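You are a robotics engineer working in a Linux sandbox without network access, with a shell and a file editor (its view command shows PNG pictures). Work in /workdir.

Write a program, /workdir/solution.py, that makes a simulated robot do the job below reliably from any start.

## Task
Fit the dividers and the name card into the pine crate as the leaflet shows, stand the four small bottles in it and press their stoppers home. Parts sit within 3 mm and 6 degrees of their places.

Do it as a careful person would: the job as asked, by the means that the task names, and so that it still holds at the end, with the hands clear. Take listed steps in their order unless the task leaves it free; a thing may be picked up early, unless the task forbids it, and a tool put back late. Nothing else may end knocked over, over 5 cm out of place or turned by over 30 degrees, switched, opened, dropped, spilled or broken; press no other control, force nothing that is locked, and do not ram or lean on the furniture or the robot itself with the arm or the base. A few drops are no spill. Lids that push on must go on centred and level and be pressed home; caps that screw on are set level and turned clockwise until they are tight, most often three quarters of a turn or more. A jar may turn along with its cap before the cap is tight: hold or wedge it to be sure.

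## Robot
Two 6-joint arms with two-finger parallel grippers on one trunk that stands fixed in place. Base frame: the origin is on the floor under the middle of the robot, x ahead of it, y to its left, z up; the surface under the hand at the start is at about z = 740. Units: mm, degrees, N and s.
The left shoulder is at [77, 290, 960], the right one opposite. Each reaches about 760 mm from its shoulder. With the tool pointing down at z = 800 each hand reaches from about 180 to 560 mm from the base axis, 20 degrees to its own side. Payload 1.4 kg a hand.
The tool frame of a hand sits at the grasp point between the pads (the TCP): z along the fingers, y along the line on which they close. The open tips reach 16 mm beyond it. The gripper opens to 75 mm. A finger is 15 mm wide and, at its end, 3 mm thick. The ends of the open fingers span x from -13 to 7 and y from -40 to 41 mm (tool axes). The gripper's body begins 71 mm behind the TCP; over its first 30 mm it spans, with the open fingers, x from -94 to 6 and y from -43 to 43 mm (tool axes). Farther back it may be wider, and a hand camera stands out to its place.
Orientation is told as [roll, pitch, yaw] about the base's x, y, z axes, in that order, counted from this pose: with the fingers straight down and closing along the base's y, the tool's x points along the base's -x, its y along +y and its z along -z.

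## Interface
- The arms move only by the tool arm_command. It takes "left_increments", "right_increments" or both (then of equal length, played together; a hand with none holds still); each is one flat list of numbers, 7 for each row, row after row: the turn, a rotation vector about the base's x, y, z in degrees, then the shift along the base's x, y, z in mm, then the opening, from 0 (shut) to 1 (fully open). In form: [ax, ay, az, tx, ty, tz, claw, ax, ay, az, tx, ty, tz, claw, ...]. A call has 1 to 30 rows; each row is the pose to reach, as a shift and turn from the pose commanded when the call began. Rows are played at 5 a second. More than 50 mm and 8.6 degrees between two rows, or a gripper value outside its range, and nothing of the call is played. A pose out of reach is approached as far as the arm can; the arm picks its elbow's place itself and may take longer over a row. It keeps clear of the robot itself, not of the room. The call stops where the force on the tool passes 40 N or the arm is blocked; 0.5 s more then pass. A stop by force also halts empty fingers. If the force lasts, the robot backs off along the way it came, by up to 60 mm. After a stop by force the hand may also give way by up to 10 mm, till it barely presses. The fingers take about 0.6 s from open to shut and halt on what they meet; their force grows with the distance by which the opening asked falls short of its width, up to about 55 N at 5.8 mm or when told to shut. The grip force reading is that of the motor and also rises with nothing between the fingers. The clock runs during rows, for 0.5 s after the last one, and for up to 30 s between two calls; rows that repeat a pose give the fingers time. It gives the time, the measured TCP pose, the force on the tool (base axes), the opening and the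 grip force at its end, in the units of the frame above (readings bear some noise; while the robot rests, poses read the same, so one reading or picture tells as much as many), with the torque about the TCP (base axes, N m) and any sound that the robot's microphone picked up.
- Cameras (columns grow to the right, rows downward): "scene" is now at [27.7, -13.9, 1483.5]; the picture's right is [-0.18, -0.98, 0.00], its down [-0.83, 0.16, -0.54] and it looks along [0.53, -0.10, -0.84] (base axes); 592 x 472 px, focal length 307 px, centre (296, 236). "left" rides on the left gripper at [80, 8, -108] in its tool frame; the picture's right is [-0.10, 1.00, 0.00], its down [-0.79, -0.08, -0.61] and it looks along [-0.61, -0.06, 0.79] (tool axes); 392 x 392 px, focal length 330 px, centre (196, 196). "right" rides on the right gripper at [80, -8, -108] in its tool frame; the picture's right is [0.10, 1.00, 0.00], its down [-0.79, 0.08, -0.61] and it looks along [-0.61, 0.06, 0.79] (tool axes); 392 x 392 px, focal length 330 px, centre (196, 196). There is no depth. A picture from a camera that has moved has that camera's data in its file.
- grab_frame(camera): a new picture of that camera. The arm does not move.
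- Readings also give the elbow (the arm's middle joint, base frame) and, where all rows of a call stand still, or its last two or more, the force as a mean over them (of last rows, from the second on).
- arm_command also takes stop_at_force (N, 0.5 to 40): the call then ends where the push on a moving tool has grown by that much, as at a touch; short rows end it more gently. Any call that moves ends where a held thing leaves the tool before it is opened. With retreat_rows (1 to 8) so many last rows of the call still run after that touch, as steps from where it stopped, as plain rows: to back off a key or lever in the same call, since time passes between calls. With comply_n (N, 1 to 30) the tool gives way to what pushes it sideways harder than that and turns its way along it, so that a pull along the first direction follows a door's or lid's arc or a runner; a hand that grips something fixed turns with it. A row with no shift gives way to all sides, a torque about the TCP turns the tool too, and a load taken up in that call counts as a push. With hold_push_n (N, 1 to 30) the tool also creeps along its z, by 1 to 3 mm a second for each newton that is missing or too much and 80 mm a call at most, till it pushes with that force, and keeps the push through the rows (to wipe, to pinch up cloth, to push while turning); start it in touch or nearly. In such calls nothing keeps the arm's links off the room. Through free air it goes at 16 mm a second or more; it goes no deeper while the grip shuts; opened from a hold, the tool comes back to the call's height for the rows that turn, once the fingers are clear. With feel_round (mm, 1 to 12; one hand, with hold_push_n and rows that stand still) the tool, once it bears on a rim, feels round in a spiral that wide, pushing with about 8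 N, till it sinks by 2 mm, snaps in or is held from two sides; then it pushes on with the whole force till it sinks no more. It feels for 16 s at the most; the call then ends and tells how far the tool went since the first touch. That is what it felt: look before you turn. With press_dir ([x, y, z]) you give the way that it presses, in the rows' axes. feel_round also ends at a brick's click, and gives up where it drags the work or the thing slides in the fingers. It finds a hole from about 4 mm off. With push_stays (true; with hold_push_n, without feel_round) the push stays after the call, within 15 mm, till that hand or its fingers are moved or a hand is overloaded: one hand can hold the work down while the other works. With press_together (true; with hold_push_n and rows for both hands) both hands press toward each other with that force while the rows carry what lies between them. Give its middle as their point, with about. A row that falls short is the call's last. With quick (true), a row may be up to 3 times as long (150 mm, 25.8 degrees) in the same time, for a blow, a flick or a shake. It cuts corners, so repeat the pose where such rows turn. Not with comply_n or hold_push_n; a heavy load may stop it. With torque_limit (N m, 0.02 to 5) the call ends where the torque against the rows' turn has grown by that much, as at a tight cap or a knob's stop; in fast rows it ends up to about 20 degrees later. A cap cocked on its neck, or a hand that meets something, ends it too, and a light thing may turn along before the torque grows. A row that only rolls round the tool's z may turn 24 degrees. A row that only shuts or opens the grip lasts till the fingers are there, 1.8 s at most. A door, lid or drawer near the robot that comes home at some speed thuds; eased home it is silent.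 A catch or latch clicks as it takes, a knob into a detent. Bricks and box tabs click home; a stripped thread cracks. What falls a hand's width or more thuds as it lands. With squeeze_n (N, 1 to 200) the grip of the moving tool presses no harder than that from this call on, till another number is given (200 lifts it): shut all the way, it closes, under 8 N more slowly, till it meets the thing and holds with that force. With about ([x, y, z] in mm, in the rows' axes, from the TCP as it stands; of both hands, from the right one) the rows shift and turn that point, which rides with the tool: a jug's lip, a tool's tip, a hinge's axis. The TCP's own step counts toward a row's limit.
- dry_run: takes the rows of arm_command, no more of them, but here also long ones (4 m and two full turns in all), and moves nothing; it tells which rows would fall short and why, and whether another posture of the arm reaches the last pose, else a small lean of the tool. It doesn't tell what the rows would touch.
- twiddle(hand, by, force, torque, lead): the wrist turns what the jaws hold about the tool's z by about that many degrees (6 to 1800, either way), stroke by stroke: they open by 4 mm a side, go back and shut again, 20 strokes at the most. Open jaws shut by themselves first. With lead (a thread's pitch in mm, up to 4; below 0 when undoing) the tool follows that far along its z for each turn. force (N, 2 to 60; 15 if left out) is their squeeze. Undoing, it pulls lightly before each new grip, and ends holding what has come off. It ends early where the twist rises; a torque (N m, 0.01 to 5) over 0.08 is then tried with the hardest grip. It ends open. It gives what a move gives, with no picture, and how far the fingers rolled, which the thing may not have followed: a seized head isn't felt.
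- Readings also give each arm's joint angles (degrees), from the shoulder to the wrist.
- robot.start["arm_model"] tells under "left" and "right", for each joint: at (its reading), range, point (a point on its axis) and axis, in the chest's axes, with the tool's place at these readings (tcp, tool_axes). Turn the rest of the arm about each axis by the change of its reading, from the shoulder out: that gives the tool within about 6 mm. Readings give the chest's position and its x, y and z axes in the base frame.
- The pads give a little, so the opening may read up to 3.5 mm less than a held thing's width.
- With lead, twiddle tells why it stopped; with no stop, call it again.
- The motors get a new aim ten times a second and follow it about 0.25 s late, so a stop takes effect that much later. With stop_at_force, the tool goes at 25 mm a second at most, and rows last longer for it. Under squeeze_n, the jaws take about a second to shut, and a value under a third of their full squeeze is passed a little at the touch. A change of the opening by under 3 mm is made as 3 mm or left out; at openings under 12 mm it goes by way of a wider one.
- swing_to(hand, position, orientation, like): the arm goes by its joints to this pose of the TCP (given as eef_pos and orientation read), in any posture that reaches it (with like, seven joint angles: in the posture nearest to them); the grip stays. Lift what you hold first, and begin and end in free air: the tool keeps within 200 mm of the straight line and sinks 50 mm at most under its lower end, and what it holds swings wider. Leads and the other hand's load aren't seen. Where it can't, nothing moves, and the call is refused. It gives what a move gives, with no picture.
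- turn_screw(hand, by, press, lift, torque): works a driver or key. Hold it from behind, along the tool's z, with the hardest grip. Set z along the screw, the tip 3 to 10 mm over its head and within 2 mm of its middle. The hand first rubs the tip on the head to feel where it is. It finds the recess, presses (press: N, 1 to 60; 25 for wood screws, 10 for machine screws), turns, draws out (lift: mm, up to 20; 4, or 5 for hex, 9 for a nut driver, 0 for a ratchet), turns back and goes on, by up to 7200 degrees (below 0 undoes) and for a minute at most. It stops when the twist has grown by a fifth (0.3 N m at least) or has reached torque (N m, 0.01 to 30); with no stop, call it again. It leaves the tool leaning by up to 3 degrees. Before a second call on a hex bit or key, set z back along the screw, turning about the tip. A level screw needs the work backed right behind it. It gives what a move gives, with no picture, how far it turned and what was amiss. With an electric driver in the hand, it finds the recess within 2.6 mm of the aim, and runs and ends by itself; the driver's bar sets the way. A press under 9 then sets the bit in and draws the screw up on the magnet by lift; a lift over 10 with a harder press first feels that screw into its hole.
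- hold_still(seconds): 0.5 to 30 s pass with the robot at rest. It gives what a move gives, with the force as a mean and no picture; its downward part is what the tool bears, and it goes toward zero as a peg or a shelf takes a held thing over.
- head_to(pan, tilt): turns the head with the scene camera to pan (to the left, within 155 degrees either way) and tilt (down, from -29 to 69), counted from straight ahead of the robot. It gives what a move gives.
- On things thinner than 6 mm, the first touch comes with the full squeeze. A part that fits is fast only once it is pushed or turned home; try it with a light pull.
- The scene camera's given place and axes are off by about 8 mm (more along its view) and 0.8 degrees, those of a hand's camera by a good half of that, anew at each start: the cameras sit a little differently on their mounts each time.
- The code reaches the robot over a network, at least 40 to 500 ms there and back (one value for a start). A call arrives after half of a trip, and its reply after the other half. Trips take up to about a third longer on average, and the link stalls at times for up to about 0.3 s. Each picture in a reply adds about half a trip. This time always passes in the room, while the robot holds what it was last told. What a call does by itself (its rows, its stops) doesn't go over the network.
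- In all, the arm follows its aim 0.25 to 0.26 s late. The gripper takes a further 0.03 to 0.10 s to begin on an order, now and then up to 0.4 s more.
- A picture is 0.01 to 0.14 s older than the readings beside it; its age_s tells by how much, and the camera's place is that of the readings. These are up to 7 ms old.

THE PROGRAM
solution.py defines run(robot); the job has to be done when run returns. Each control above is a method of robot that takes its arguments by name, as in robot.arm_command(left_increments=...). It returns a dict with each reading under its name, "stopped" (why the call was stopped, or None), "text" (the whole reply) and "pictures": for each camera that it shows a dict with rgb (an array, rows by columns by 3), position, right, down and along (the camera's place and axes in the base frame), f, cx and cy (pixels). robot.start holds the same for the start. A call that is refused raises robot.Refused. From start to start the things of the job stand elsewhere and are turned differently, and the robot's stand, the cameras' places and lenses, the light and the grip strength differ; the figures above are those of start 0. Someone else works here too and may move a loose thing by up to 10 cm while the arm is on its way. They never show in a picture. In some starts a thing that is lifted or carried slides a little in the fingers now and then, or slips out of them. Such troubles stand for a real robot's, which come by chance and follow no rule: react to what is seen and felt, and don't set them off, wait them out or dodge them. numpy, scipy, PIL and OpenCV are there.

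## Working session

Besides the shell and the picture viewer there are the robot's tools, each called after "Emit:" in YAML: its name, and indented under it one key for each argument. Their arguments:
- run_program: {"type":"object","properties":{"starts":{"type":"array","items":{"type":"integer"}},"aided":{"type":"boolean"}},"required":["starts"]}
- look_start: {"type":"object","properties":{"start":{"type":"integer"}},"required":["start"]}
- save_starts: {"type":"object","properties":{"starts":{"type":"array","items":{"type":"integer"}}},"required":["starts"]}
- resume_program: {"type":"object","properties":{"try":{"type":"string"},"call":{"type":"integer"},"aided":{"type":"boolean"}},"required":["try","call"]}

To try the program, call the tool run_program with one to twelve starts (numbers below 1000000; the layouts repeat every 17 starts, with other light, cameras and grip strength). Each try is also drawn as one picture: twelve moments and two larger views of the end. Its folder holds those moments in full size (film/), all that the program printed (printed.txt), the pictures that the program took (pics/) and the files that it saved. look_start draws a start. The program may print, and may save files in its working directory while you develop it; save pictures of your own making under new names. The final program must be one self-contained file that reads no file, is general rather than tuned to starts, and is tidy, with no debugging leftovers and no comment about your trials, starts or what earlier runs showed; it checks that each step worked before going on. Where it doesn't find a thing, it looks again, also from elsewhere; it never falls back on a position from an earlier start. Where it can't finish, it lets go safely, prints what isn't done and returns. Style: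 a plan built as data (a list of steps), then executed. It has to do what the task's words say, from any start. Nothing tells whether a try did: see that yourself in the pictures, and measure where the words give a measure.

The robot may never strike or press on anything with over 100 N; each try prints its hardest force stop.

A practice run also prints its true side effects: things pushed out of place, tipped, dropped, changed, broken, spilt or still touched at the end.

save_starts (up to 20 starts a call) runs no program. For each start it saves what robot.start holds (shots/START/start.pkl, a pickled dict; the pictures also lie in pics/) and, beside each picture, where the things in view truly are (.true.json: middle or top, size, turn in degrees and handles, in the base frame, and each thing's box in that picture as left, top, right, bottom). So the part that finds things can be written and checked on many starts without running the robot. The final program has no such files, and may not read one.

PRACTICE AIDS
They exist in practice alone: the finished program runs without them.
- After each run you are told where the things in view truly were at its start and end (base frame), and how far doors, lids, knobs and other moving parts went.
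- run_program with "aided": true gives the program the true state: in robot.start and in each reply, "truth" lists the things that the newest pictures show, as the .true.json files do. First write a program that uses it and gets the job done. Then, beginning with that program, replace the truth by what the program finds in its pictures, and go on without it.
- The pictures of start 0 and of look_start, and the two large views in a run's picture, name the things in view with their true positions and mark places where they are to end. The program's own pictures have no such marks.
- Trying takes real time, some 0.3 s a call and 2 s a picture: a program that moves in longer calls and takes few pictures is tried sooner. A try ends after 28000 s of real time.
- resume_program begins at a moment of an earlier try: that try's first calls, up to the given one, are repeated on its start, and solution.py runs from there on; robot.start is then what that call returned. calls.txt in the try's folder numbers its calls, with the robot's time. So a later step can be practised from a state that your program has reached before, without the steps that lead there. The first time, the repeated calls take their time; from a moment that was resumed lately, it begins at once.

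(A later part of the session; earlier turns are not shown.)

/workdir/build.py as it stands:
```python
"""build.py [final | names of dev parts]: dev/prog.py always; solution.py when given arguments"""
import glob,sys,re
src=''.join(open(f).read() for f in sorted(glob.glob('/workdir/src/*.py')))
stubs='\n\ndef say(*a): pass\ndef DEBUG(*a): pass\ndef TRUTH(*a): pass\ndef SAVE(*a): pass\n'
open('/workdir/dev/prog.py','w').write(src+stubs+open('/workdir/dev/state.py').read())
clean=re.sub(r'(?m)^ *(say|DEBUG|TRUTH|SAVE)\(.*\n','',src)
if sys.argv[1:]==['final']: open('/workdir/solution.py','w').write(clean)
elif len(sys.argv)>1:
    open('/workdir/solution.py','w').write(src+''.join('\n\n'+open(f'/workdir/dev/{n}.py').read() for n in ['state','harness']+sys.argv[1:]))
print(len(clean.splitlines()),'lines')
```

```bash
cd /workdir; cat src/j_plan.py; cat src/x_try.py 2>/dev/null || ls dev/*.py | head -100
```

```text
# ------------------------------------------------------------------------------ the plan

Step = namedtuple("Step", "title action check seats tries", defaults=((), 8))
CELLS = [("back left", (1, 1)), ("back right", (1, -1)), ("front left", (-1, 1)), ("front right", (-1, -1))]
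DEPTH = RIM_Z - FLOOR_Z


def way_down(*edges, rest=-1.0):
    """Legs that lead straight down past edges at these heights."""
    return [Leg(Job.aim, (0, 0, edges[0] + 5)), *[Leg(Job.pass_edge, (0, 0, edge - 8)) for edge in edges], Leg(Job.land, (0, 0, rest))]


def way_into_pocket():
    """The card keeps off the crate's rim until it is past it."""
    rim, edge = RIM_Z - POCKET_FLOOR_Z, POCKET_TOP_Z - POCKET_FLOOR_Z
    return [Leg(Job.aim, (-1.5, 0, rim + 5)), Leg(Job.pass_edge, (-1, 0, edge + 5)), *way_down(edge)]


def way_into_cell(outward):
    """A bottle keeps off the divider until it is past its top, and then off the crate's wall."""
    wide, narrow = 2.0 * outward, -0.5 * outward
    return [Leg(Job.aim, (wide, 0, DIVIDER_HEIGHT + 5)), Leg(Job.pass_edge, (wide, 0, DIVIDER_HEIGHT - 7)),
            Leg(Job.pass_edge, (narrow, 0, DEPTH + 4)), Leg(Job.pass_edge, (narrow, 0, DEPTH - 9)),
            Leg(Job.aim, (0, 0, 6)), Leg(Job.land, (0, 0, -1))]


PLATE_SEATS = [Seat("long divider", LONG_DIVIDER, shift(z=FLOOR_Z), way_down(DEPTH)),
               Seat("short divider", SHORT_DIVIDER, shift(z=FLOOR_Z) @ spin("z", 90),
                    way_down(DIVIDER_HEIGHT, DEPTH, DIVIDER_HEIGHT / 2)),
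               Seat("name card", CARD, shift(POCKET_X, 0, POCKET_FLOOR_Z), way_into_pocket())]
BOTTLE_SEATS = [Seat(f"{name} bottle", BOTTLE, shift(*np.multiply(signs, CELL), FLOOR_Z), way_into_cell(signs[0]))
                for name, signs in CELLS]
STOPPER_SEATS = [Seat(f"stopper of the {bottle.name}", STOPPER, bottle.pose @ shift(z=BOTTLE_HEIGHT - CORK_LENGTH),
                      way_down(CORK_LENGTH, rest=4)) for bottle in BOTTLE_SEATS]


def plan():
    """The job, in the order of the leaflet."""
    steps = [Step("map the table and calibrate the hands", Job.start, Job.calibrated)]
    steps += [Step(f"fit the {seat.name}", Job.fit_part, Job.fitted, (seat,)) for seat in PLATE_SEATS]
    steps += [Step("have all stoppers within reach", Job.free_stoppers, Job.stoppers_at_hand, tries=5)]
    steps += [Step(f"stand the {seat.name} in the crate", Job.fit_part, Job.fitted, (seat,)) for seat in BOTTLE_SEATS]
    for seat in STOPPER_SEATS:
        steps += [Step(f"put in the {seat.name}", Job.fit_part, Job.fitted, (seat,)),
                  Step(f"press home the {seat.name}", Job.press, Job.pressed, (seat,), 4)]
    return steps + [Step("look over the bottles", Job.review, Job.reviewed, (BOTTLE_SEATS[-1],), 3),
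                    Step("clear the hands", Job.clear, Job.cleared)]


def execute(job, steps):
    """Work on the first step whose check fails. One that has used up its tries ends the job, unless its part is in."""
    tries, troubled = Counter(), False

    def passed(step):
        used_up = tries[step.title] >= step.tries
        return step.check(job, *step.seats) or (used_up and job.calibrated() and all(map(job.occupant, step.seats)))

    while True:
        step = next(itertools.filterfalse(passed, steps), None)
        if step is None or tries[step.title] >= step.tries:
            return
        SAVE("step", job)
        say("=====", step.title)
        tries[step.title] += 1
        try:
            if troubled:
                job.recover()
            troubled = False
            step.action(job, *step.seats)
        except Trouble as trouble:
            print(f"Trouble in '{step.title}': {trouble}")
            say("TROUBLE", trouble)
            troubled = True


def finish(job, steps):
    """Leave the hands empty and clear, and tell what is not done."""
    for action in (job.recover, job.let_go, job.clear):
        try:
            if not job.cleared():
                action()
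        except Trouble as trouble:
            print(f"Trouble in clearing the hands: {trouble}")
    undone = [step.title for step in steps if not (job.calibrated() and step.check(job, *step.seats))]
    print("Not done: " + "; ".join(undone) if undone else "The crate is complete.")


def run(robot):
    job, steps = Job(robot), plan()
    execute(job, steps)
    finish(job, steps)
dev/ba.py
dev/crop.py
dev/e60.py
dev/e61.py
dev/ed.py
dev/ev.py
dev/fing.py
dev/fit0.py
dev/harness.py
dev/kin.py
dev/km.py
dev/km2.py
dev/km3.py
dev/mock.py
dev/mock0.py
dev/off.py
dev/ortho.py
dev/ov.py
dev/prog.py
dev/rd.py
dev/safe.py
dev/sheet.py
dev/state.py
dev/t1.py
dev/t10.py
dev/t11.py
dev/t12.py
dev/t13.py
dev/t14.py
dev/t15.py
dev/t16.py
dev/t17.py
dev/t18.py
dev/t19.py
dev/t2.py
dev/t20.py
dev/t21.py
dev/t22.py
dev/t23.py
dev/t24.py
dev/t25.py
dev/t26.py
dev/t27.py
dev/t28.py
dev/t29.py
dev/t3.py
dev/t30.py
dev/t31.py
dev/t32.py
dev/t33.py
dev/t34.py
dev/t35.py
dev/t36.py
dev/t37.py
dev/t38.py
dev/t39.py
dev/t4.py
dev/t40.py
dev/t41.py
dev/t42.py
dev/t43.py
dev/t44.py
dev/t45.py
dev/t46.py
dev/t47.py
dev/t48.py
dev/t49.py
dev/t5.py
dev/t50.py
dev/t51.py
dev/t52.py
dev/t53.py
dev/t54.py
dev/t55.py
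dev/t56.py
dev/t57.py
dev/t58.py
dev/t59.py
dev/t6.py
dev/t60.py
dev/t61.py
dev/t62.py
dev/t63.py
dev/t64.py
dev/t65.py
dev/t66.py
dev/t67.py
dev/t68.py
dev/t69.py
dev/t7.py
dev/t70.py
dev/t8.py
dev/t9.py
dev/x_data.py
dev/x_press.py
dev/x_press2.py
dev/x_try.py
```

```bash
cd /workdir; cat dev/x_try.py; echo /workdir/runs/025_start140/st/398_step.pkl > dev/resume.txt; python3 build.py x_try; sed -n 396,401p runs/025_start140/calls.txt | cut -c1-150
```

```text
def body(robot):
    job=resumed(robot) or Job(robot);steps=plan()
    execute(job,steps);finish(job,steps)
run=harness(body)
2196 lines
396 837.8 s grab_frame
397 837.9 s grab_frame
398 838.0 s grab_frame
399 840.5 s arm_command
400 847.2 s arm_command
401 847.2 s grab_frame
```

Emit:
resume_program:
  try: "025_start140"
  call: 398

```text
start 140: the program ran to its end; ended at 1520 s after 320 calls; force stops 0; side effects: none; picture: runs/026_start140/film.png
truly, at the start (base frame, mm): long divider middle [465.0, 370.0, 786.0], turned -90.0 degrees; short divider middle [555.0, 370.0, 786.0], turned -90.0 degrees; name card middle [385.0, 370.0, 775.0], turned -90.0 degrees; small rhubarb wine bottle middle [349.0, 81.0, 844.0], turned -81.0 degrees; small rhubarb wine bottle middle [370.0, -299.0, 835.0], turned 65.0 degrees; small rhubarb wine bottle middle [619.0, 65.0, 844.0], turned 79.0 degrees; small rhubarb wine bottle middle [515.0, -142.0, 844.0], turned -67.0 degrees; cork stopper middle [310.0, 7.0, 753.0], turned 144.0 degrees; cork stopper middle [592.0, -13.0, 764.0], turned -101.0 degrees; cork stopper middle [591.0, -177.0, 764.0], turned -28.0 degrees; cork stopper middle [334.0, -132.0, 764.0], turned 63.0 degrees; pine bottle crate middle [480.0, 140.0, 784.0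], turned -90.0 degrees; green work board middle [485.0, 140.0, 752.0], turned -90.0 degrees
truly, at the end (base frame, mm): long divider middle [486.0, 140.0, 794.0], turned 90.0 degrees; short divider middle [485.0, 140.0, 794.0], turned 180.0 degrees; name card middle [415.0, 139.0, 820.0], turned -90.0 degrees; small rhubarb wine bottle middle [516.0, 173.0, 852.0], turned -60.0 degrees; small rhubarb wine bottle middle [455.0, 104.0, 852.0], turned 154.0 degrees; small rhubarb wine bottle middle [516.0, 106.0, 852.0], turned 78.0 degrees; small rhubarb wine bottle middle [455.0, 176.0, 852.0], turned -36.0 degrees; cork stopper middle [455.0, 104.0, 945.0], turned -40.0 degrees; cork stopper middle [516.0, 106.0, 945.0], turned -121.0 degrees; cork stopper middle [455.0, 176.0, 945.0], turned -28.0 degrees; cork stopper middle [516.0, 173.0, 945.0], turned 101.0 degrees
Trouble in 'put in the stopper of the back left bottle': the stopper is not where it was seen
The crate is complete.
calls 321 sim 1520.5 real 900 cpu 53
```

```bash
cd /workdir; ls runs | tail -4; echo /workdir/runs/025_start139/st/026_step.pkl > dev/resume.txt; python3 build.py x_try; sed -n 24,29p runs/025_start139/calls.txt | cut -c1-150; grep -n "TROUBLE\|RETRY\|cast" runs/026_start140/say.txt
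```

```text
025_start147
025_start148
025_start149
026_start140
2196 lines
24 67.3 s grab_frame
25 72.6 s arm_command
26 76.7 s arm_command
27 79.5 s arm_command
28 83.8 s arm_command
29 84.1 s grab_frame
4:[401 847s] cast 113 [ 0.43  0.05  0.    6.72  0.47 22.03]
75:[536 1095s] cast 0 [ -0.05   0.07   0.   -30.29  21.55 -16.52]
78:[539 1107s] TROUBLE the stopper is not where it was seen
126:[613 1265s] cast 62 [  0.28  -0.73  -0.    12.07 -12.15  -2.26]
```

Emit:
resume_program:
  try: "025_start139"
  call: 26

```text
start 139: the program ran to its end; ended at 1532 s after 599 calls; force stops 0; side effects: none; picture: runs/027_start139/film.png
truly, at the start (base frame, mm): long divider middle [415.0, 370.0, 786.0], turned -90.0 degrees; short divider middle [505.0, 370.0, 786.0], turned -90.0 degrees; name card middle [335.0, 370.0, 775.0], turned -90.0 degrees; small rhubarb wine bottle middle [342.0, -130.0, 844.0], turned -165.0 degrees; small rhubarb wine bottle middle [509.0, -178.0, 844.0], turned -161.0 degrees; small rhubarb wine bottle middle [305.0, -255.0, 844.0], turned -112.0 degrees; small rhubarb wine bottle middle [519.0, 2.0, 844.0], turned 131.0 degrees; cork stopper middle [319.0, 95.0, 764.0], turned -6.0 degrees; cork stopper middle [466.0, -278.0, 755.0], turned 41.0 degrees; cork stopper middle [373.0, 7.0, 764.0], turned -83.0 degrees; cork stopper middle [294.0, 44.0, 764.0], turned 109.0 degrees
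truly, at the end (base frame, mm): long divider middle [435.0, 140.0, 794.0], turned 90.0 degrees; short divider middle [435.0, 140.0, 794.0], turned 180.0 degrees; name card middle [365.0, 140.0, 820.0], turned -90.0 degrees; small rhubarb wine bottle middle [467.0, 106.0, 852.0], turned -157.0 degrees; small rhubarb wine bottle middle [405.0, 175.0, 852.0], turned -111.0 degrees; small rhubarb wine bottle middle [406.0, 105.0, 852.0], turned -3.0 degrees; small rhubarb wine bottle middle [465.0, 175.0, 852.0], turned 140.0 degrees; cork stopper middle [405.0, 175.0, 945.0], turned 66.0 degrees; cork stopper middle [406.0, 105.0, 945.0], turned 101.0 degrees; cork stopper middle [467.0, 106.0, 945.0], turned -112.0 degrees; cork stopper middle [465.0, 175.0, 945.0], turned 140.0 degrees
The crate is complete.
calls 600 sim 1531.7 real 1186 cpu 90
```

```bash
cd /workdir; head -60 runs/027_start139/say.txt | cut -c1-200; grep -c . runs/027_start139/say.txt; grep -n "TROUBLE\|RETRY\|cast" runs/027_start139/say.txt
```

```text
[26 0s] ===== fit the long divider
[26 0s] plan long divider [420. 366. 786.] 0 left tilt 0 [ -0. -31.  69.] lean 0 score 39 direct
[29 84s] gauge ['long divider']  n [[63]] sup [0.94] x [[-0.1, -0.4, 0.1, -0.4, 0.1, 0.4]]
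[31 89s] gauge ['long divider']  n [[63, 59]] sup [0.92] x [[-0.0, 0.0, 0.0, -1.2, -0.2, -0.2], [-0.0, 0.0, 0.0, -1.4, -0.3, -0.1]]
[33 98s] closed 4.7 lag [ 0.03 -0.17  0.12] off [ 0.06  0.12 -0.2  -0.02  0.07  0.19]
[34 102s] lifted 4.6 [-1.15 -0.14 -1.9 ]
[36 104s] gauge ['long divider']  n [[50]] sup [0.78] x [[-0.7, 2.4, 0.2, -0.6, -0.1, -0.6]]
[37 104s] survey None [(array([518.,  -3., 749.]), 0, 0.93), (array([ 509., -183.,  748.]), 0, 0.92), (array([ 302., -258.,  749.]), 0, 0.92), (array([ 340., -133.,  749.]), 0, 0.9)]
[38 113s] look right 5 1.0 [ -12. -272.   68.]
[44 127s] askew 137 117 [ 0.9 -5.2 -0.2  0.5  0.2  0.8]
[44 127s] gauge ['long divider', 'crate']  n [[60, 92, 0], [150, 188, 0]] sup [0.9  0.94] x [[0.1, -0.0, 0.1, -0.5, 0.8, 0.7], [-0.0, -0.0, 0.1, 0.5, -1.1, 0.5], [0.0, 0.0, 0.0, 0.0, 0.0, 0.0], [0.6, 
[49 136s] gauge ['long divider', 'crate'] calm n [[60, 91, 0], [156, 186, 0]] sup [0.96 0.93] x [[-0.1, -0.0, -0.0, 0.2, -1.1, 0.1], [-0.0, 0.0, 0.0, -0.1, 0.2, -0.1], [0.0, 0.0, 0.0, 0.0, 0.0, 0.0], 
[49 136s] aim [[0.2, 0.9, -0.2], [0.4, 0.9, -0.0]] lag [-0.49  0.19 -0.55] trim [ 0.84 -0.38  0.51]
[53 141s] gauge ['long divider', 'crate'] calm n [[60, 92, 0], [155, 186, 0]] sup [0.96 0.93] x [[-0.0, -0.0, -0.0, 0.2, 0.1, 0.0], [-0.0, -0.0, 0.0, 0.0, 0.0, 0.0], [0.0, 0.0, 0.0, 0.0, 0.0, 0.0], [0
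[53 141s] aim [[-0.2, 0.7, -0.3], [0.0, 0.7, -0.6]] lag [-0.07 -0.87 -0.65] trim [0.88 0.05 0.83]
[54 146s] pass lag [ 0.56 -0.24  0.07] (0, 0)
[55 153s] land lag [-1.01  0.78  1.27]
[55 153s] release lag [-1.01  0.78  1.27]
[61 159s] askew 122 133 [-1.7 -0.5  0.1  1.1 -4.9  0.3]
[61 159s] gauge ['long divider', 'crate']  n [[83, 54, 0], [149, 187, 0]] sup [0.89 0.94] x [[0.2, 0.1, 0.1, 0.2, 0.3, -1.0], [-0.0, 0.0, 0.0, -0.2, 0.0, -0.1], [0.0, 0.0, 0.0, 0.0, 0.0, 0.0], [-0.4, 
[61 159s] ===== fit the short divider
[61 159s] plan short divider [510. 365. 786.] 0 left tilt 0 [-0. 29. 69.] lean 0 score 34 direct
[63 171s] gauge ['short divider']  n [[63]] sup [0.98] x [[0.0, -0.1, 0.1, 2.9, 0.3, 2.5]]
[65 176s] gauge ['short divider']  n [[63, 45]] sup [0.97] x [[0.0, -0.0, -0.1, -0.5, -0.0, -0.2], [0.0, -0.1, -0.1, -0.4, -0.9, 1.0]]
[67 185s] closed 4.7 lag [-0.41 -0.52 -0.21] off [ 0.2   0.07 -0.15 -0.45 -0.73 -0.25]
[68 189s] lifted 4.7 [-0.    0.07 -2.99]
[70 191s] gauge ['short divider']  n [[48]] sup [1.] x [[-0.8, 0.3, 0.0, -0.0, 0.2, -0.1]]
[71 191s] survey None [(array([ 302., -258.,  749.]), 0, 0.91), (array([ 339., -133.,  750.]), 0, 0.87)]
[72 199s] look right 18 0.87 [-144. -207.  153.]
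[76 205s] askew 100 59 [ 0.9 -3.4 -0.3  5.6 -0.1  0.6]
[76 205s] gauge ['short divider', 'crate']  n [[41, 91, 0], [96, 122, 0]] sup [0.76 0.92] x [[0.2, -0.1, 0.2, 0.6, 1.5, 1.3], [0.1, -0.0, 0.1, 0.7, -0.4, 0.4], [0.0, 0.0, 0.0, 0.0, 0.0, 0.0], [0.8, -0
[81 214s] gauge ['short divider', 'crate'] calm n [[42, 100, 0], [99, 112, 0]] sup [0.81 0.91] x [[-0.0, 0.1, -0.1, -1.1, -1.3, -0.0], [0.0, 0.0, 0.1, -0.2, 0.2, 0.0], [0.0, 0.0, 0.0, 0.0, 0.0, 0.0], 
[81 214s] aim [[1.1, -1.5, -0.8], [1.1, -1.5, -1.1]] lag [-0.23  0.13 -0.7 ] trim [-0.06  0.35  1.41]
[85 219s] gauge ['short divider', 'crate'] calm n [[41, 97, 0], [93, 116, 0]] sup [0.79 0.9 ] x [[0.0, 0.0, -0.0, -0.2, 0.2, 0.0], [0.0, 0.0, 0.0, -0.0, -0.0, 0.0], [0.0, 0.0, 0.0, 0.0, 0.0, 0.0], [-0
[85 219s] aim [[-0.8, -0.0, 1.0], [-0.7, -0.0, 1.0]] lag [-0.01  0.49  1.1 ] trim [-0.06  0.1   0.86]
[86 224s] pass lag [ 0.37  0.13 -0.24] (0, 0)
[87 228s] pass lag [ 0.45 -1.2   7.04] (0, 0)
[88 232s] pass lag [-1.89 -0.08  0.75] (0, 1.2)
[89 236s] pass lag [-2.36  0.19  1.26] (0, 0)
[90 241s] land lag [-3.63  1.89  1.32]
[90 241s] release lag [-3.63  1.89  1.32]
[96 247s] askew 124 79 [-0.2 -3.3  0.   2.6 -1.8 -2.4]
[96 247s] gauge ['short divider', 'crate']  n [[64, 77, 0], [115, 163, 0]] sup [0.88 1.  ] x [[0.1, 0.2, -0.1, -5.7, -0.6, -0.3], [0.0, -0.0, -0.1, -0.4, 0.2, -0.1], [0.0, 0.0, 0.0, 0.0, 0.0, 0.0], [-
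[96 247s] ===== fit the short divider
[96 247s] look left 164 0.87 [ 63. 210. 166.]
[98 257s] look right 70 0.8 [  36. -191.  140.]
[102 263s] askew 151 42 [ 0.2 -6.   0.4 10.1  0.8 -2. ]
[102 263s] gauge ['short divider', 'crate']  n [[84, 91, 0], [180, 174, 0]] sup [0.86 0.99] x [[0.1, -0.1, -0.1, -3.3, -0.8, -0.4], [-0.2, -0.1, -0.1, -0.9, -0.6, -0.3], [0.0, 0.0, 0.0, 0.0, 0.0, 0.0]
[102 263s] ===== fit the name card
[102 263s] plan name card [340. 367. 775.] 0 left tilt 0 [-0. 13. 51.] lean 0 score 27 direct
[105 274s] gauge ['name card']  n [[57]] sup [0.86] x [[-0.1, 0.6, 0.0, -3.3, 0.7, 0.9]]
[107 279s] gauge ['name card']  n [[61, 58]] sup [0.88] x [[-0.0, 0.0, -0.0, -0.6, -0.1, 0.1], [-0.1, -0.4, -0.1, -0.3, -0.2, 0.1]]
[109 287s] closed 2.8 lag [ 0.31 -0.38 -0.41] off [ 0.01 -0.06  0.16  0.32 -0.35 -0.42]
[110 292s] lifted 2.8 [-0.45 -0.47 -0.69]
[112 293s] gauge ['name card']  n [[37]] sup [0.95] x [[-0.1, -0.3, 0.0, -0.2, -0.0, -1.1]]
[113 293s] survey None [(array([ 339., -133.,  750.]), 0, 0.85)]
[116 312s] look right 36 0.87 [ -38. -318.  212.]
[120 318s] askew 67 70 [ 0.2 -3.8 -0.8 -1.2 -0.1 -0.5]
[120 318s] gauge ['name card', 'crate']  n [[36, 40, 0], [82, 205, 0]] sup [0.88 0.99] x [[-0.1, 0.1, 0.1, 0.3, 0.1, -0.2], [0.2, -0.1, 0.0, -0.4, -0.7, -0.7], [0.0, 0.0, 0.0, 0.0, 0.0, 0.0], [0.0, 0.
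[124 324s] gauge ['name card', 'crate'] calm n [[37, 36, 0], [76, 203, 0]] sup [0.85 0.98] x [[-0.0, -0.0, -0.1, 0.2, -0.8, 0.0], [0.0, -0.0, 0.0, -0.1, -0.1, 0.0], [0.0, 0.0, 0.0, 0.0, 0.0, 0.0], [-0
326
```

```bash
cd /workdir; cat src/h_survey.py
```

```text
# ------------------------------------------------------------- calibrating and measuring

HEAD_POSES = [(-2, 58), (-10, 55), (6, 61)]
HAND_PLAY, HEAD_PLAY, DRIFT_PLAY = np.repeat([0.5, 3.0], 3), np.repeat([0.05, 1.0], 3), np.repeat([0.15, 0.8], 3)
SKEWS = (-28, -20, -12, -6, 6, 12, 20, 28)  # turns in its own plane at which a plate is also looked for
RIM_POINTS = np.array([(x, y, RIM_Z + 1) for x in (-60, 0, 60) for y in (-70, 0, 70)])


def landmarks(shape, pose):
    """Points just outside a part that an observer should see."""
    half = shape.solids[0].half
    sides = [(0, -1), (0, 1)] + [(-1, 0), (1, 0)] * shape.solids[0].round
    return apply(pose, [(*(half[:2] * side), z) for side in sides for z in np.array([0, 0.4, 0.7]) * shape.height])


class Surveyor(Rig):
    """Finds the things, calibrates the arms, and measures where a part is."""

    def __init__(self, robot):
        super().__init__(robot)
        self.crate, self.beginnings = None, 0
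        self.lost = []  # places where a thing was missed

    def calibrated(self):
        return all(arm.tint is not None for arm in self.arms)

    def start(self):
        """Clear the view, map the table and calibrate both hands."""
        for arm in self.arms:
            if not self.beginnings:
                parked = PARKED * (arm.sign, 1, 1, 1, 1, 1)
                self.follow(arm, [arm.angles, np.r_[arm.angles[0], parked[1:]], parked])
        pan, tilt = HEAD_POSES[self.beginnings % len(HEAD_POSES)]
        self.beginnings += 1
        self.command("head_to", pan=pan, tilt=tilt)
        self.head_error = np.eye(4)
        self.room.board, self.head_error = anchor(self.overview())
        self.crate = Thing("crate", CRATE, self.room.board)
        self.room.things = [self.crate] + [Thing(name, shape, self.room.board @ shift(*spot)) for name, shape, spot in RACKS]
        self.survey(self.overview(), BOTTLE, STOPPER)
        for arm in self.arms:
            self.calibrate(arm)
            self.park(arm)

    def calibrate(self, arm):
        """Look at the crate from several postures, and fit the camera's mount and the arm's errors."""
        arm.mount, arm.sightings, views = fit_mount(arm.rated_mount, [self.view(arm)]), [], []
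        while len(views) < 8 and len(arm.sightings) < 5:
            postures, shown = self.room.viewpoints(arm, apply(self.crate.pose, RIM_POINTS), (230, 340), [self.crate])
            if (shown > 0.7).sum() < 10:
                postures, shown = self.room.viewpoints(arm, apply(self.crate.pose, RIM_POINTS), (320, 450), [self.crate])
            postures = postures[shown >= min(0.75, shown.max(initial=0) - 0.1)]
            if not len(postures):
                break
            novelty = sweep(postures[:, None], [view.angles for view in views]).min(1) if views else 0
            self.travel(arm, postures[np.argmax(novelty - 0.08 * sweep(postures, arm.angles))])
            views.append(self.view(arm))
            arm.mount = fit_mount(arm.rated_mount, views)
            for _ in range(2):
                sightings = [self.sight(view, wide=len(arm.sightings) < 2) for view in views]
                best = max(support for support, _ in sightings)
                arm.sightings = [sighting for support, sighting in sightings if support > max(0.62, best - 0.14)]
                if arm.sightings:
                    arm.calibrate()
        say('cal', arm.side, np.array([s for s, _ in sightings]))
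        if len(arm.sightings) < 2:
            raise Trouble(f"the {arm.side} hand's camera could not make out the crate")
        for view in views:
            view.pose = arm.tool(view.angles) @ arm.mount
        arm.tint = board_tint(views, self.room)

    def sight(self, view, wide):
        """The camera's pose by the crate in its picture, with the support for it."""
        view.mask_fingers()
        camera = view.arm.tool(view.angles) @ view.arm.mount
        spread = np.repeat([2.5, 12], 3) * (1 if wide else 0.5)
        term = Term(view, CRATE, lambda x: (moved(camera, x), self.crate.pose), self.room.solids([self.crate]))
        best = max(fit([term], spread, 10, slide(term, spread, 70 if wide else 40)), fit([term], spread, 20 if wide else 10),
                   fit([term], spread, 4), key=lambda f: f.count[0])
        weight = np.linalg.cholesky(np.linalg.inv(best.covariance + np.diag(np.repeat([0.2, 0.7], 3) ** 2))).T
        return best.support[0] * (best.count[0] > 70), (view.angles, moved(camera, best.x), weight)

    def all_of(self, shape):
        return [thing for thing in self.room.things if thing.shape is shape]

    def loose(self, shape):
        return [thing for thing in self.all_of(shape) if not thing.seat and all(arm.held is not thing for arm in self.arms)]

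    def survey(self, view, *shapes):
        """Bring the loose bottles or stoppers up to date with a picture. Gives the places of doubtful finds.

        Those that the robot hides stay as they are, and a standing bottle is not given up for one that seems to lie.
        """
        SAVE("survey", self, view, shapes)
        room, doubtful = self.room, []
        tint = view.arm.tint if view.arm else board_tint([view], room)
        for shape in shapes:
            unconfirmed = [thing for thing in self.loose(shape) if view.shows(landmarks(shape, thing.pose), Solids([])).all()]
            known = [thing for thing in room.things if thing not in unconfirmed and (shape is STOPPER or thing.shape is not STOPPER)]
            finds = (find_bottles if shape is BOTTLE else find_stoppers)(view, tint, room, known)
            seen = [Thing(NAMES[shape], shape, find.pose, 6) for find in finds if shape is BOTTLE or self.trusted(view, find)]
            doubtful += [place_of(find.pose) for find in finds if shape is STOPPER and not self.trusted(view, find)]
            say('survey', view.arm and view.arm.side, [(np.round(place_of(f.pose)), round(lean_of(f.pose)), round(f.score, 2)) for f in finds])
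            for new in sorted(seen, key=lambda new: min((norm(new.middle - old.middle) for old in unconfirmed), default=0)):
                alike = [old for old in unconfirmed if shape is STOPPER or lean_of(new.pose) < lean_of(old.pose) + 45]
                old = min(alike, key=lambda old: norm(new.middle - old.middle), default=None)
                apart, complete = norm(new.middle - old.middle) if old else np.inf, len(self.all_of(shape)) == 4
                if apart < (130 if complete else 25):
                    unconfirmed.remove(old)
                    if apart > (10 if shape is BOTTLE else 25) or view.arm:
                        old.pose, old.doubt = new.pose, new.doubt
                        say('updated', old.name, round(apart))
                elif not complete:
                    room.things.append(new)
        return doubtful

    def trusted(self, view, find):
        """Whether a stopper that was found needs no closer look."""
        if view.arm:
            return find.score > 0.7
        return find.score > 0.85 and all(norm((place_of(find.pose) - place)[:2]) > 20 for place in self.lost)

    def search(self, shape, count=4, within=np.inf):
        """Look for bottles or stoppers, within this far of the crate, until so many are known.

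        The head looks first; then the hands do, first where the head is unsure or blind or a thing was missed.
        """
        for arm in self.arms:
            self.park(arm)
        view = self.overview()
        doubtful = self.survey(view, shape)
        points = places(self.room, 25.0, place_of(self.crate.pose), within) + 20 * UP
        chances = np.where(view.shows(points, Solids(self.room.solids())), 1.0, 5.0)
        chances *= (Solids(self.room.solids()).distance(points) > 12) * np.where(points[:, 1] < self.room.board[1, 3] + 100, 1, 0.1)
        for place in self.lost[-2:]:
            chances[norm((points - place)[:, :2]) < 115] += 8
        near = norm(points[:, None] - points) < 75
        for _ in range(14):
            for place in doubtful:
                chances[np.argmin(norm(points - place))] += 100 * (norm(points - place).min() < 40)
            if len(self.all_of(shape)) >= count or (near @ chances).max() < 5:
                return
            patch, doubtful = near[np.argmax(near @ chances)] & (chances > 0), []
            target = points[patch][np.argsort(-chances[patch])[:3 if chances[patch].max() > 50 else 20]]
            for arm in sorted(self.arms, key=lambda arm: norm(target.mean(0) - place_of(arm.base))):
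                if self.look_at(arm, target, (220, 330), elevation=60):
                    view = self.view(arm)
                    doubtful = self.survey(view, shape)
                    chances[view.shows(points, Solids(self.room.solids(grown=True))) & (norm(points - place_of(view.pose)) < 380)] *= 0.1
                    break
            chances[patch] *= 0.5

    def look_at(self, arm, points, distances, without=(), eyes=(), elevation=38):
        """Bring a hand's camera to where it sees these points, from another side than these eyes. Tells whether it could."""
        middle, choices = points.mean(0), []
        for limits in (distances, (distances[1], 450)):
            postures, shown = self.room.viewpoints(arm, points, limits, without)
            rays = place_of(arm.tool(postures) @ arm.mount) - middle
            crossing = np.min([norm(np.cross(unit(rays), unit(eye - middle))) for eye in eyes], 0) if len(eyes) else 0
            slant = abs(np.degrees(np.arcsin(unit(rays)[:, 2])) - elevation)
            ratings = 4 * shown + crossing - slant / 50 - norm(rays) / 300 - sweep(postures, arm.angles) / 2000
            choices += list(zip(ratings, shown, postures))
            if shown.max(initial=0) > 0.8:
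                break
        for _, shown, posture in sorted(choices, key=lambda choice: -choice[0])[:4]:
            path = self.room.route(arm, posture) if shown > 0.3 else None
            if path is not None:
                say('look', arm.side, len(choices), round(shown, 2), (place_of(arm.tool(posture) @ arm.mount) - middle).round())
                self.set_fingers(arm, WIDEST)
                self.follow(arm, path)
                arm.nudge = np.eye(4)
                return True
        return False

    def gauge(self, views, subjects, reach, by_crate=True, steady=False):
        """Fit things (each with its spread) to pictures and adopt the result. Tells whether the first was made out.

        By the crate, the cameras' poses are fitted too; else the things are placed as the one hand saw them last.
        Steady: the last result is changed only a little, unless the pictures clearly ask for more.
        """
        SAVE("gauge", self, views, subjects, reach, by_crate, steady)
        spreads = {view: HAND_PLAY if view.arm else HEAD_PLAY for view in views} if by_crate else dict.fromkeys(views[:-1], DRIFT_PLAY)
        spreads.update(subjects)
        keys, spread = list(spreads), np.concatenate(list(spreads.values()))
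        mounts = {view: view.arm.tool(view.angles) if view.arm else view.pose for view in views}
        latest = {view.arm: view for view in views if view.arm}
        holders = {arm.held: arm for arm in self.arms}
        tools = {arm: arm.tool() for arm in self.arms}

        def share(key, x):
            return x.reshape(-1, 6)[keys.index(key)] if key in spreads else np.zeros(6)

        def camera(view, x):
            return moved(mounts[view], share(view, x)) @ (view.arm.mount if view.arm else np.eye(4))

        def pose(thing, x):
            arm = holders.get(thing)
            if arm:
                return moved(tools[arm], share(latest.get(arm), x)) @ motion(share(thing, x)) @ arm.grip
            return moved(thing.pose, share(thing, x))

        def term(view, thing):
            screens = [s for other in self.room.things if other is not thing for s in other.solids(pose(other, 0 * spread))]
            return Term(view, thing.shape, lambda x: (camera(view, x), pose(thing, x)), screens + self.room.fixtures())

        def support_of(result):
            counts = np.reshape(result.count, (len(shown), -1))
            return counts.sum(1) / (counts / np.reshape(result.support, counts.shape).clip(0.01)).sum(1).clip(30)

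        def hits(result):
            return sum(result.count[:len(views)])

        def merit(result):
            return hits(result) * support_of(result)[0]

        def fit_askew(plate, degrees):
            """The fit that begins with the plate swung about the point where it is, or was, gripped."""
            arm, turn = holders.get(plate), about(place_of(inverse(plate.grasp.grip.pose)), (degrees, 0, 0, 0, 0, 0))
            six = difference(arm.grip @ turn @ inverse(arm.grip), np.eye(4)) if arm else difference(plate.pose @ turn, plate.pose)
            start = np.concatenate([six * (key is plate) for key in keys])
            return fit(terms, spread + abs(start), 1.6, snap(terms, spread, reach, start))

        shown = list(subjects) + [self.crate] * by_crate
        terms = [term(view, thing) for thing in shown for view in views]
        result = max(fit(terms, spread, reach / 2), fit(terms, spread, 1.6, snap(terms, spread, reach)), key=lambda f: sum(f.count))
        if steady:
            calm = fit(terms, spread / 4, 1.6)
            result = calm if hits(calm) > 0.9 * hits(result) else result
        elif by_crate and shown[0].shape not in NAMES:
            turned = max((fit_askew(shown[0], degrees) for degrees in SKEWS), key=merit)
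            say('askew', round(merit(result)), round(merit(turned)), turned.x.reshape(-1, 6)[len(views)].round(1))
            result = turned if merit(turned) > 1.2 * merit(result) else result
        supports = support_of(result)
        say('gauge', [t.name for t in shown], 'calm' * (steady and result is calm), 'n', np.reshape(result.count, (len(shown), -1)).tolist(), 'sup', supports, 'x', result.x.reshape(-1, 6).round(1).tolist())
        DEBUG(views, [(t.shape, t.poses(result.x), t.screens, t.view) for t in terms])
        if supports[0] < 0.45:
            return False
        for thing, support in zip(subjects, supports):
            if support >= 0.45:
                thing.pose = pose(thing, result.x)
                if thing in holders:
                    holders[thing].grip = motion(share(thing, result.x)) @ holders[thing].grip
        for arm, view in latest.items():
            arm.nudge = about(place_of(mounts[view]), share(view, result.x)) @ arm.nudge
        return True


def fit_mount(mount, views):
    """The camera's pose on its hand, by the fingers in its pictures."""
    terms = []
    for view in views:
        bare = View(view.picture, np.eye(4))
        bare.free[int(0.78 * len(bare.free)):] = 0
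        terms.append(Term(bare, Fingers(view.opening), lambda x: (moved(mount, x), np.eye(4)), []))
    spread = np.array([0.25, 0.25, 0.25, 4.2, 2.6, 4.8])
    fits = [fit(terms, spread, 3), fit(terms, spread, 10), fit(terms, spread, 5, slide(terms[-1], spread, 30))]
    return moved(mount, max(fits, key=lambda f: sum(f.support)).x)
```

```bash
cd /workdir; cat src/d_vision.py
```

```text
# ------------------------------------------------------------------------------ vision

def camera_pose(picture):
    pose = shift(*picture["position"])
    pose[:3, :3] = Rotation.from_matrix(np.c_[picture["right"], picture["down"], picture["along"]]).as_matrix()
    return pose


class View:
    """A picture, its camera's pose, and what of the robot stands in its way."""

    def __init__(self, picture, pose, balls=None, arm=None):
        self.picture, self.rgb = picture, picture["rgb"].astype(np.float32) + 12
        red, green, blue = np.moveaxis(np.log(cv2.GaussianBlur(self.rgb, (0, 0), 0.6)), -1, 0)
        self.tints = np.dstack([red - green, blue - green, (red + green + blue) / 3])
        self.focal, self.centre = picture["f"], np.array([picture["cx"], picture["cy"]])
        self.pose, self.arm = pose, arm
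        self.balls = balls or (np.zeros((0, 3)), np.zeros(0))
        self.free = np.pad(np.ones(np.subtract(self.rgb.shape[:2], 8), np.uint8), 4)
        if arm:
            self.angles, self.opening = arm.angles, arm.opening

    def grain(self):
        """For each pixel the direction across its edge, as a vector of twice the angle that is long on clear edges."""
        down, right = np.gradient(np.log(cv2.GaussianBlur(self.rgb, (0, 0), 0.9)), axis=(0, 1))
        strength = dot(right, right) + dot(down, down) + 0.025 ** 2
        return np.dstack([dot(right, right) - dot(down, down), 2 * dot(right, down)]) / strength[..., None]

    def mask_fingers(self):
        to_camera = inverse(self.arm.mount)
        self.free[4:-4, 4:-4] = 1
        for corners in Fingers(self.opening).sides:
            outline = self.pixels(apply(to_camera, np.r_[corners, [corners[-1] * (1, 1.2, 1.3)]])).astype(np.int32)
            cv2.fillPoly(self.free, [outline], 0)
            cv2.polylines(self.free, [outline], True, 0, 7)
        self.free[int(self.pixels(apply(to_camera, [(7, 0, -56)]))[0, 1]):] = 0

    def pixels(self, points):
        """Picture coordinates of points given in the camera's frame."""
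        return points[..., :2] / np.maximum(points[..., 2:], 1.0) * self.focal + self.centre

    def project(self, points):
        return self.pixels(apply(inverse(self.pose), points.reshape(-1, 3))).reshape(points.shape[:-1] + (2,))

    def cover(self, solids):
        """The pixels that these solids cover."""
        covered = np.zeros(self.free.shape, np.uint8)
        for pose, half, is_round in solids:
            ring_points = spin("z", np.arange(0, 360, 30))[:, :2, 0] if is_round else itertools.product((1, -1), repeat=2)
            corners = apply(inverse(self.pose) @ pose, np.array([(*p, z) for p in ring_points for z in (1, -1)]) * half)
            if corners[:, 2].min() > 20:
                cv2.fillConvexPoly(covered, cv2.convexHull(self.pixels(corners).astype(np.int32)), 1)
        return covered > 0

    def lookup(self, image, pixels):
        column, row = (np.clip(np.nan_to_num(pixels[..., k]), 0, image.shape[1 - k] - 1).astype(int) for k in (0, 1))
        return image[row, column]

    def shows(self, points, solids, camera=None):
        """Which of these points are in the picture and not hidden."""
        camera = self.pose if camera is None else camera
        seen = self.lookup(self.free, self.pixels(apply(inverse(camera), points))) > 0
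        seen[seen] = in_sight(place_of(camera), points[seen], solids, self.balls)
        return seen

    def edges(self, pixels, normals, tones, reach):
        """Offsets and strengths of the edges that cross each normal within reach."""
        steps = np.arange(-reach - 3, reach + 3.01, 0.5)
        sideways = np.arange(-2, 3)[:, None] * (normals[:, None, None, ::-1] * (-1, 1))
        grid = (pixels[:, None, None] + steps[:, None, None] * normals[:, None, None] + sideways - 0.5).astype(np.float32)
        colours = cv2.remap(self.rgb, grid.reshape(len(pixels), -1, 2), None, cv2.INTER_LINEAR,
                            borderMode=cv2.BORDER_REPLICATE).reshape(len(pixels), len(steps), 5, 3).mean(2)
        slope = 2 * gaussian_filter1d(colours, 1.6, axis=1, order=1)
        level = gaussian_filter1d(colours, 4.0, axis=1)
        toned = -dot(slope / level, TONES[tones][:, None])
        size = norm(slope) / colours.mean((1, 2))[:, None]
        size = np.where((tones == ANY)[:, None], size, toned if reach > 4 else size * (toned > -0.3 * size))
        before, here, after = size[:, :-2], size[:, 1:-1], size[:, 2:]
        peak = (here > before) & (here >= after) & (here > 0.035) & (abs(steps[1:-1]) <= reach)
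        offsets = steps[1:-1] + 0.25 * (before - after) / np.minimum(before - 2 * here + after, -1e-9)
        strengths = np.where(peak, here, 0)
        return offsets, np.where(strengths > 0.35 * strengths.max(1, keepdims=True), strengths, 0)


def in_sight(eye, points, solids, balls):
    centres, radii = balls
    ray = unit(points - eye)
    along = np.clip(ray @ (centres - eye).T, 0, norm(points - eye)[:, None])
    behind_robot = (norm(eye + along[..., None] * ray[:, None] - centres) < radii).any(1)
    return ~behind_robot & ~solids.hide(eye, points)


Term = namedtuple("Term", "view shape poses screens")  # poses(x) gives the camera's and the shape's pose
Fit = namedtuple("Fit", "x covariance support count")


class Match:
    """The edges of one picture that lie near one shape's outline."""

    def __init__(self, term, x, reach):
        self.term = view, shape, poses, screens = term
        camera, pose = poses(x)
        to_camera = inverse(camera) @ pose
        eye = place_of(inverse(to_camera))
        outline = shape.outline(eye)
        pixels_per_mm = view.focal / np.median(norm(outline.points - eye))
        self.reach = float(np.clip(reach * pixels_per_mm, 2, 45))
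        solids = Solids(screens + [Solid(pose @ s.pose, s.half, s.round) for s in shape.opaque])
        keep = view.shows(apply(pose, outline.points + 0.3 * unit(outline.outward)), solids, camera)
        keep &= outline.rim | (pixels_per_mm > 0.5)
        if self.reach > 6 and (outline.tone[keep] != ANY).sum() > 15:
            keep &= outline.tone != ANY
        self.points, self.tones = outline.points[keep], outline.tone[keep]
        self.pixels, ahead, outside = (view.pixels(apply(to_camera, self.points + 0.2 * unit(step)))
                                       for step in (0 * self.points, outline.along[keep], outline.outward[keep]))
        normals = unit(ahead - self.pixels)[:, ::-1] * (-1, 1)
        self.normals = normals * np.where(dot(normals, outside - self.pixels) < 0, -1, 1)[:, None]
        if keep.any():
            self.offsets, self.strengths = view.edges(self.pixels, self.normals, self.tones, self.reach)
        else:
            self.offsets = self.strengths = np.zeros((0, 1))

    def position(self, x):
        camera, pose = self.term.poses(x)
        return dot(self.term.view.pixels(apply(inverse(camera) @ pose, self.points)) - self.pixels, self.normals)

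    def misfit(self, position, scale):
        """Distance to the best edge for each sample, and whether it has one."""
        gaps = self.offsets - position[:, None]
        best = np.argmax(self.strengths / (1 + (gaps / scale) ** 2), 1)[:, None]
        return np.take_along_axis(gaps, best, 1)[:, 0], np.take_along_axis(self.strengths, best, 1)[:, 0] > 0


def fit(terms, spread, reach, start=None):
    """Find the parameters (zero, give or take spread) that lay the outlines on the pictures' edges.

    The search begins reach mm wide and narrows. Support is, for each term, the share of the
    visible outline that ends on an edge.
    """
    prior = np.diag(1 / np.square(np.asarray(spread, float)))
    x = np.zeros(len(prior)) if start is None else np.array(start, float)
    reaches = [reach * 0.55 ** k for k in range(12) if reach * 0.55 ** k > 1.5] + [1.2, 0.8]
    for reach in reaches:
        matches = [Match(term, x, reach) for term in terms]
        origin, bases = x, [m.position(x) for m in matches]
        slopes = [np.array([m.position(x + step) - base for step in 0.01 * np.eye(len(x))]).T / 0.01
                  for m, base in zip(matches, bases)]
        for share in (0.6, 0.4, 0.28, 0.22, 0.22):
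            information, pull, hits = prior.copy(), -prior @ x, []
            for m, base, slope in zip(matches, bases, slopes):
                scale = share * m.reach
                gap, found = m.misfit(base + slope @ (x - origin), scale)
                weight = found / (1 + (gap / scale) ** 2) ** 2 / (3 * scale ** 2)
                information += slope.T @ (slope * weight[:, None])
                pull += slope.T @ (weight * gap)
                hits.append(found & (abs(gap) < 1.0))
            x = x + np.linalg.solve(information, pull)
    return Fit(x, np.linalg.inv(information), [h.sum() / max(len(h), 1) for h in hits], [int(h.sum()) for h in hits])


def slide(term, spread, reach):
    """Parameters that shift the whole outline, by up to reach pixels, to where it parts two tones best."""
    view, x = term.view, np.zeros(len(spread))
    match = Match(term, x, 30)
    if len(match.points) < 10:
        return x
    steps = np.arange(-reach, reach + 1, 2.5)
    shifts = np.stack(np.meshgrid(steps, steps), -1).reshape(-1, 1, 2)
    logs = np.log(cv2.GaussianBlur(view.rgb, (0, 0), 2))
    inner, outer = (match.pixels + shifts + step * match.normals for step in (-4, 4))
    contrast = dot(view.lookup(logs, inner) - view.lookup(logs, outer), TONES[match.tones]).clip(-0.3, 0.6)
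    best = shifts[np.argmax((contrast * view.lookup(view.free, inner) * view.lookup(view.free, outer)).mean(1)), 0]
    slope = np.array([match.position(step) - match.position(x) for step in 0.01 * np.diag(spread)]).T / 0.01
    return np.linalg.solve(slope.T @ slope + 30 * np.eye(len(x)), slope.T @ match.normals @ best) * spread


def snap(terms, spread, reach, start=0.0):
    """Parameters that shift each outline, by up to reach mm, to where the picture's edges run along it."""
    x = np.zeros(len(spread)) + start
    information, pull = np.eye(len(x)), np.zeros(len(x))
    for term in terms:
        view, match = term.view, Match(term, x, 0)
        if len(match.points) < 10:
            continue
        camera, pose = term.poses(x)
        pixels = min(reach * view.focal / np.median(norm(apply(inverse(camera) @ pose, match.points))), 45)
        steps = np.arange(-int(pixels), int(pixels) + 1.0)
        shifts = np.stack(np.meshgrid(steps, steps), -1).reshape(-1, 2)
        doubled = np.c_[match.normals[:, 0] ** 2 - match.normals[:, 1] ** 2, 2 * match.normals.prod(1)]
        scores = dot(view.lookup(view.grain, match.pixels + shifts[:, None]), doubled).mean(1)
        best = np.argmax(scores * (1 - 0.15 * norm(shifts) / pixels))
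        slope = np.array([match.position(x + step) - match.position(x) for step in 0.01 * np.diag(spread)]).T / 0.01
        information += max(scores[best], 0) ** 2 * slope.T @ slope
        pull += max(scores[best], 0) ** 2 * slope.T @ match.normals @ shifts[best]
    return x + np.linalg.solve(information, pull) * spread


def refine(view, shape, pose, spread, reach, screens):
    """The pose of one shape that fits one picture best, with the fit."""
    result = fit([Term(view, shape, lambda x: (view.pose, moved(pose, x)), screens)], spread, reach)
    return moved(pose, result.x), result


def cast_about(views, shape, frame, guesses, spread, screens):
    """Fit a shape from many guesses at its pose in a frame. Gives the one that shows best, or None if none shows."""
    def attempt(guess):
        def term(view):
            return Term(view, shape, lambda x: (view.pose, frame @ motion(x) @ guess), screens)

        result = fit(list(map(term, views)), spread, 8)
        return np.dot(result.count, np.greater(result.support, 0.6)), motion(result.x) @ guess

    count, pose = max(map(attempt, guesses), key=lambda entry: entry[0])
    say('cast', count, difference(pose, guesses[len(guesses) // 2]))
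    return pose if count > 30 else None
```

```bash
cd /workdir; grep -n "rim" src/b_shapes.py; grep "gauge.*crate" runs/027_start139/say.txt | grep -o "gauge \[[^]]*\]\|n \[\[.*\]\] sup" | paste - - | cut -c1-170 | head -50; ls runs/027_start139/dbg | head
```

```text
10:Outline = namedtuple("Outline", "points along outward rim tone")
53:        rim = (a > 0) != (b > 0)
54:        shown = rim | (edges.crease & (np.minimum(a, b) > 0.03))
56:                  rim[shown], np.where(rim, edges.tone, ANY)[shown])]
gauge ['long divider', 'crate']	n [[60, 92, 0], [150, 188, 0]] sup
gauge ['long divider', 'crate']	n [[60, 91, 0], [156, 186, 0]] sup
gauge ['long divider', 'crate']	n [[60, 92, 0], [155, 186, 0]] sup
gauge ['long divider', 'crate']	n [[83, 54, 0], [149, 187, 0]] sup
gauge ['short divider', 'crate']	n [[41, 91, 0], [96, 122, 0]] sup
gauge ['short divider', 'crate']	n [[42, 100, 0], [99, 112, 0]] sup
gauge ['short divider', 'crate']	n [[41, 97, 0], [93, 116, 0]] sup
gauge ['short divider', 'crate']	n [[64, 77, 0], [115, 163, 0]] sup
gauge ['short divider', 'crate']	n [[84, 91, 0], [180, 174, 0]] sup
gauge ['name card', 'crate']	n [[36, 40, 0], [82, 205, 0]] sup
gauge ['name card', 'crate']	n [[37, 36, 0], [76, 203, 0]] sup
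gauge ['name card', 'crate']	n [[37, 38, 0], [77, 202, 0]] sup
gauge ['name card', 'crate']	n [[33, 35, 0], [68, 194, 0]] sup
gauge ['name card', 'crate']	n [[32, 30, 0], [76, 193, 0]] sup
gauge ['bottle', 'crate']	n [[103, 71, 0], [0, 160, 0]] sup
gauge ['bottle', 'crate']	n [[100, 82, 0], [0, 155, 0]] sup
gauge ['bottle', 'crate']	n [[102, 52, 0], [2, 146, 0]] sup
gauge ['bottle', 'crate']	n [[96, 104, 0], [144, 147, 0]] sup
gauge ['bottle', 'crate']	n [[97, 106, 0], [0, 125, 0]] sup
gauge ['bottle', 'crate']	n [[99, 96, 0], [0, 126, 0]] sup
gauge ['bottle', 'crate']	n [[98, 95, 0], [0, 126, 0]] sup
gauge ['bottle', 'crate']	n [[106, 93, 0], [13, 125, 0]] sup
gauge ['bottle', 'bottle', 'crate']	n [[112, 121, 0], [123, 53, 0], [155, 127, 0]] sup
gauge ['bottle', 'bottle', 'crate']	n [[120, 123, 0], [42, 64, 0], [127, 126, 0]] sup
gauge ['bottle', 'crate']	n [[73, 103, 0], [0, 113, 0]] sup
gauge ['bottle', 'crate']	n [[71, 106, 0], [0, 107, 0]] sup
gauge ['bottle', 'crate']	n [[76, 55, 0], [0, 108, 0]] sup
gauge ['bottle', 'crate']	n [[76, 76, 0], [7, 110, 0]] sup
gauge ['bottle', 'crate']	n [[76, 73, 0], [6, 106, 0]] sup
gauge ['bottle', 'bottle', 'bottle', 'crate']	n [[97, 115, 0], [47, 77, 0], [58, 121, 0], [100, 102, 0]] sup
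gauge ['bottle', 'bottle', 'bottle', 'crate']	n [[132, 121, 0], [98, 64, 0], [45, 111, 0], [106, 111, 0]] sup
gauge ['bottle', 'bottle', 'bottle', 'crate']	n [[137, 122, 0], [74, 76, 0], [38, 115, 0], [96, 109, 0]] sup
gauge ['bottle', 'crate']	n [[81, 80, 0], [0, 107, 0]] sup
gauge ['bottle', 'crate']	n [[81, 82, 0], [0, 104, 0]] sup
gauge ['bottle', 'crate']	n [[79, 85, 0], [0, 104, 0]] sup
gauge ['bottle', 'crate']	n [[73, 82, 0], [8, 99, 0]] sup
gauge ['bottle', 'bottle', 'bottle', 'bottle', 'crate']	n [[121, 100, 0], [36, 33, 0], [133, 80, 0], [68, 96, 0], [79, 98, 0]] sup
gauge ['bottle', 'bottle', 'bottle', 'bottle', 'crate']	n [[115, 113, 0], [46, 35, 0], [119, 77, 0], [114, 97, 0], [92, 101, 0]] sup
gauge ['stopper', 'bottle', 'crate']	n [[34, 36], [98, 98], [9, 0]] sup
gauge ['stopper', 'bottle', 'crate']	n [[35, 40], [93, 91], [6, 0]] sup
gauge ['stopper', 'bottle', 'crate']	n [[59, 55], [76, 82], [7, 0]] sup
gauge ['bottle', 'bottle', 'bottle', 'bottle', 'crate']	n [[65, 95, 0], [34, 124, 0], [20, 113, 0], [23, 121, 0], [93, 95, 0]] sup
gauge ['bottle', 'bottle', 'bottle', 'bottle', 'crate']	n [[79, 0, 0], [28, 0, 0], [28, 0, 0], [32, 0, 0], [98, 0, 0]] sup
gauge ['stopper', 'bottle', 'crate']	n [[37, 43], [109, 105], [2, 8]] sup
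gauge ['stopper', 'bottle', 'crate']	n [[37, 40], [104, 92], [0, 9]] sup
gauge ['stopper', 'bottle', 'crate']	n [[56, 56], [94, 78], [2, 9]] sup
gauge ['stopper', 'bottle', 'crate']	n [[37, 54], [113, 99], [33, 19]] sup
gauge ['stopper', 'bottle', 'crate']	n [[36, 56], [106, 87], [30, 19]] sup
gauge ['stopper', 'bottle', 'crate']	n [[36, 57], [109, 90], [30, 20]] sup
gauge ['stopper', 'bottle', 'crate']	n [[59, 52], [88, 76], [41, 19]] sup
029.jpg
031.jpg
036.jpg
044.jpg
049.jpg
053.jpg
061.jpg
063.jpg
065.jpg
070.jpg
```

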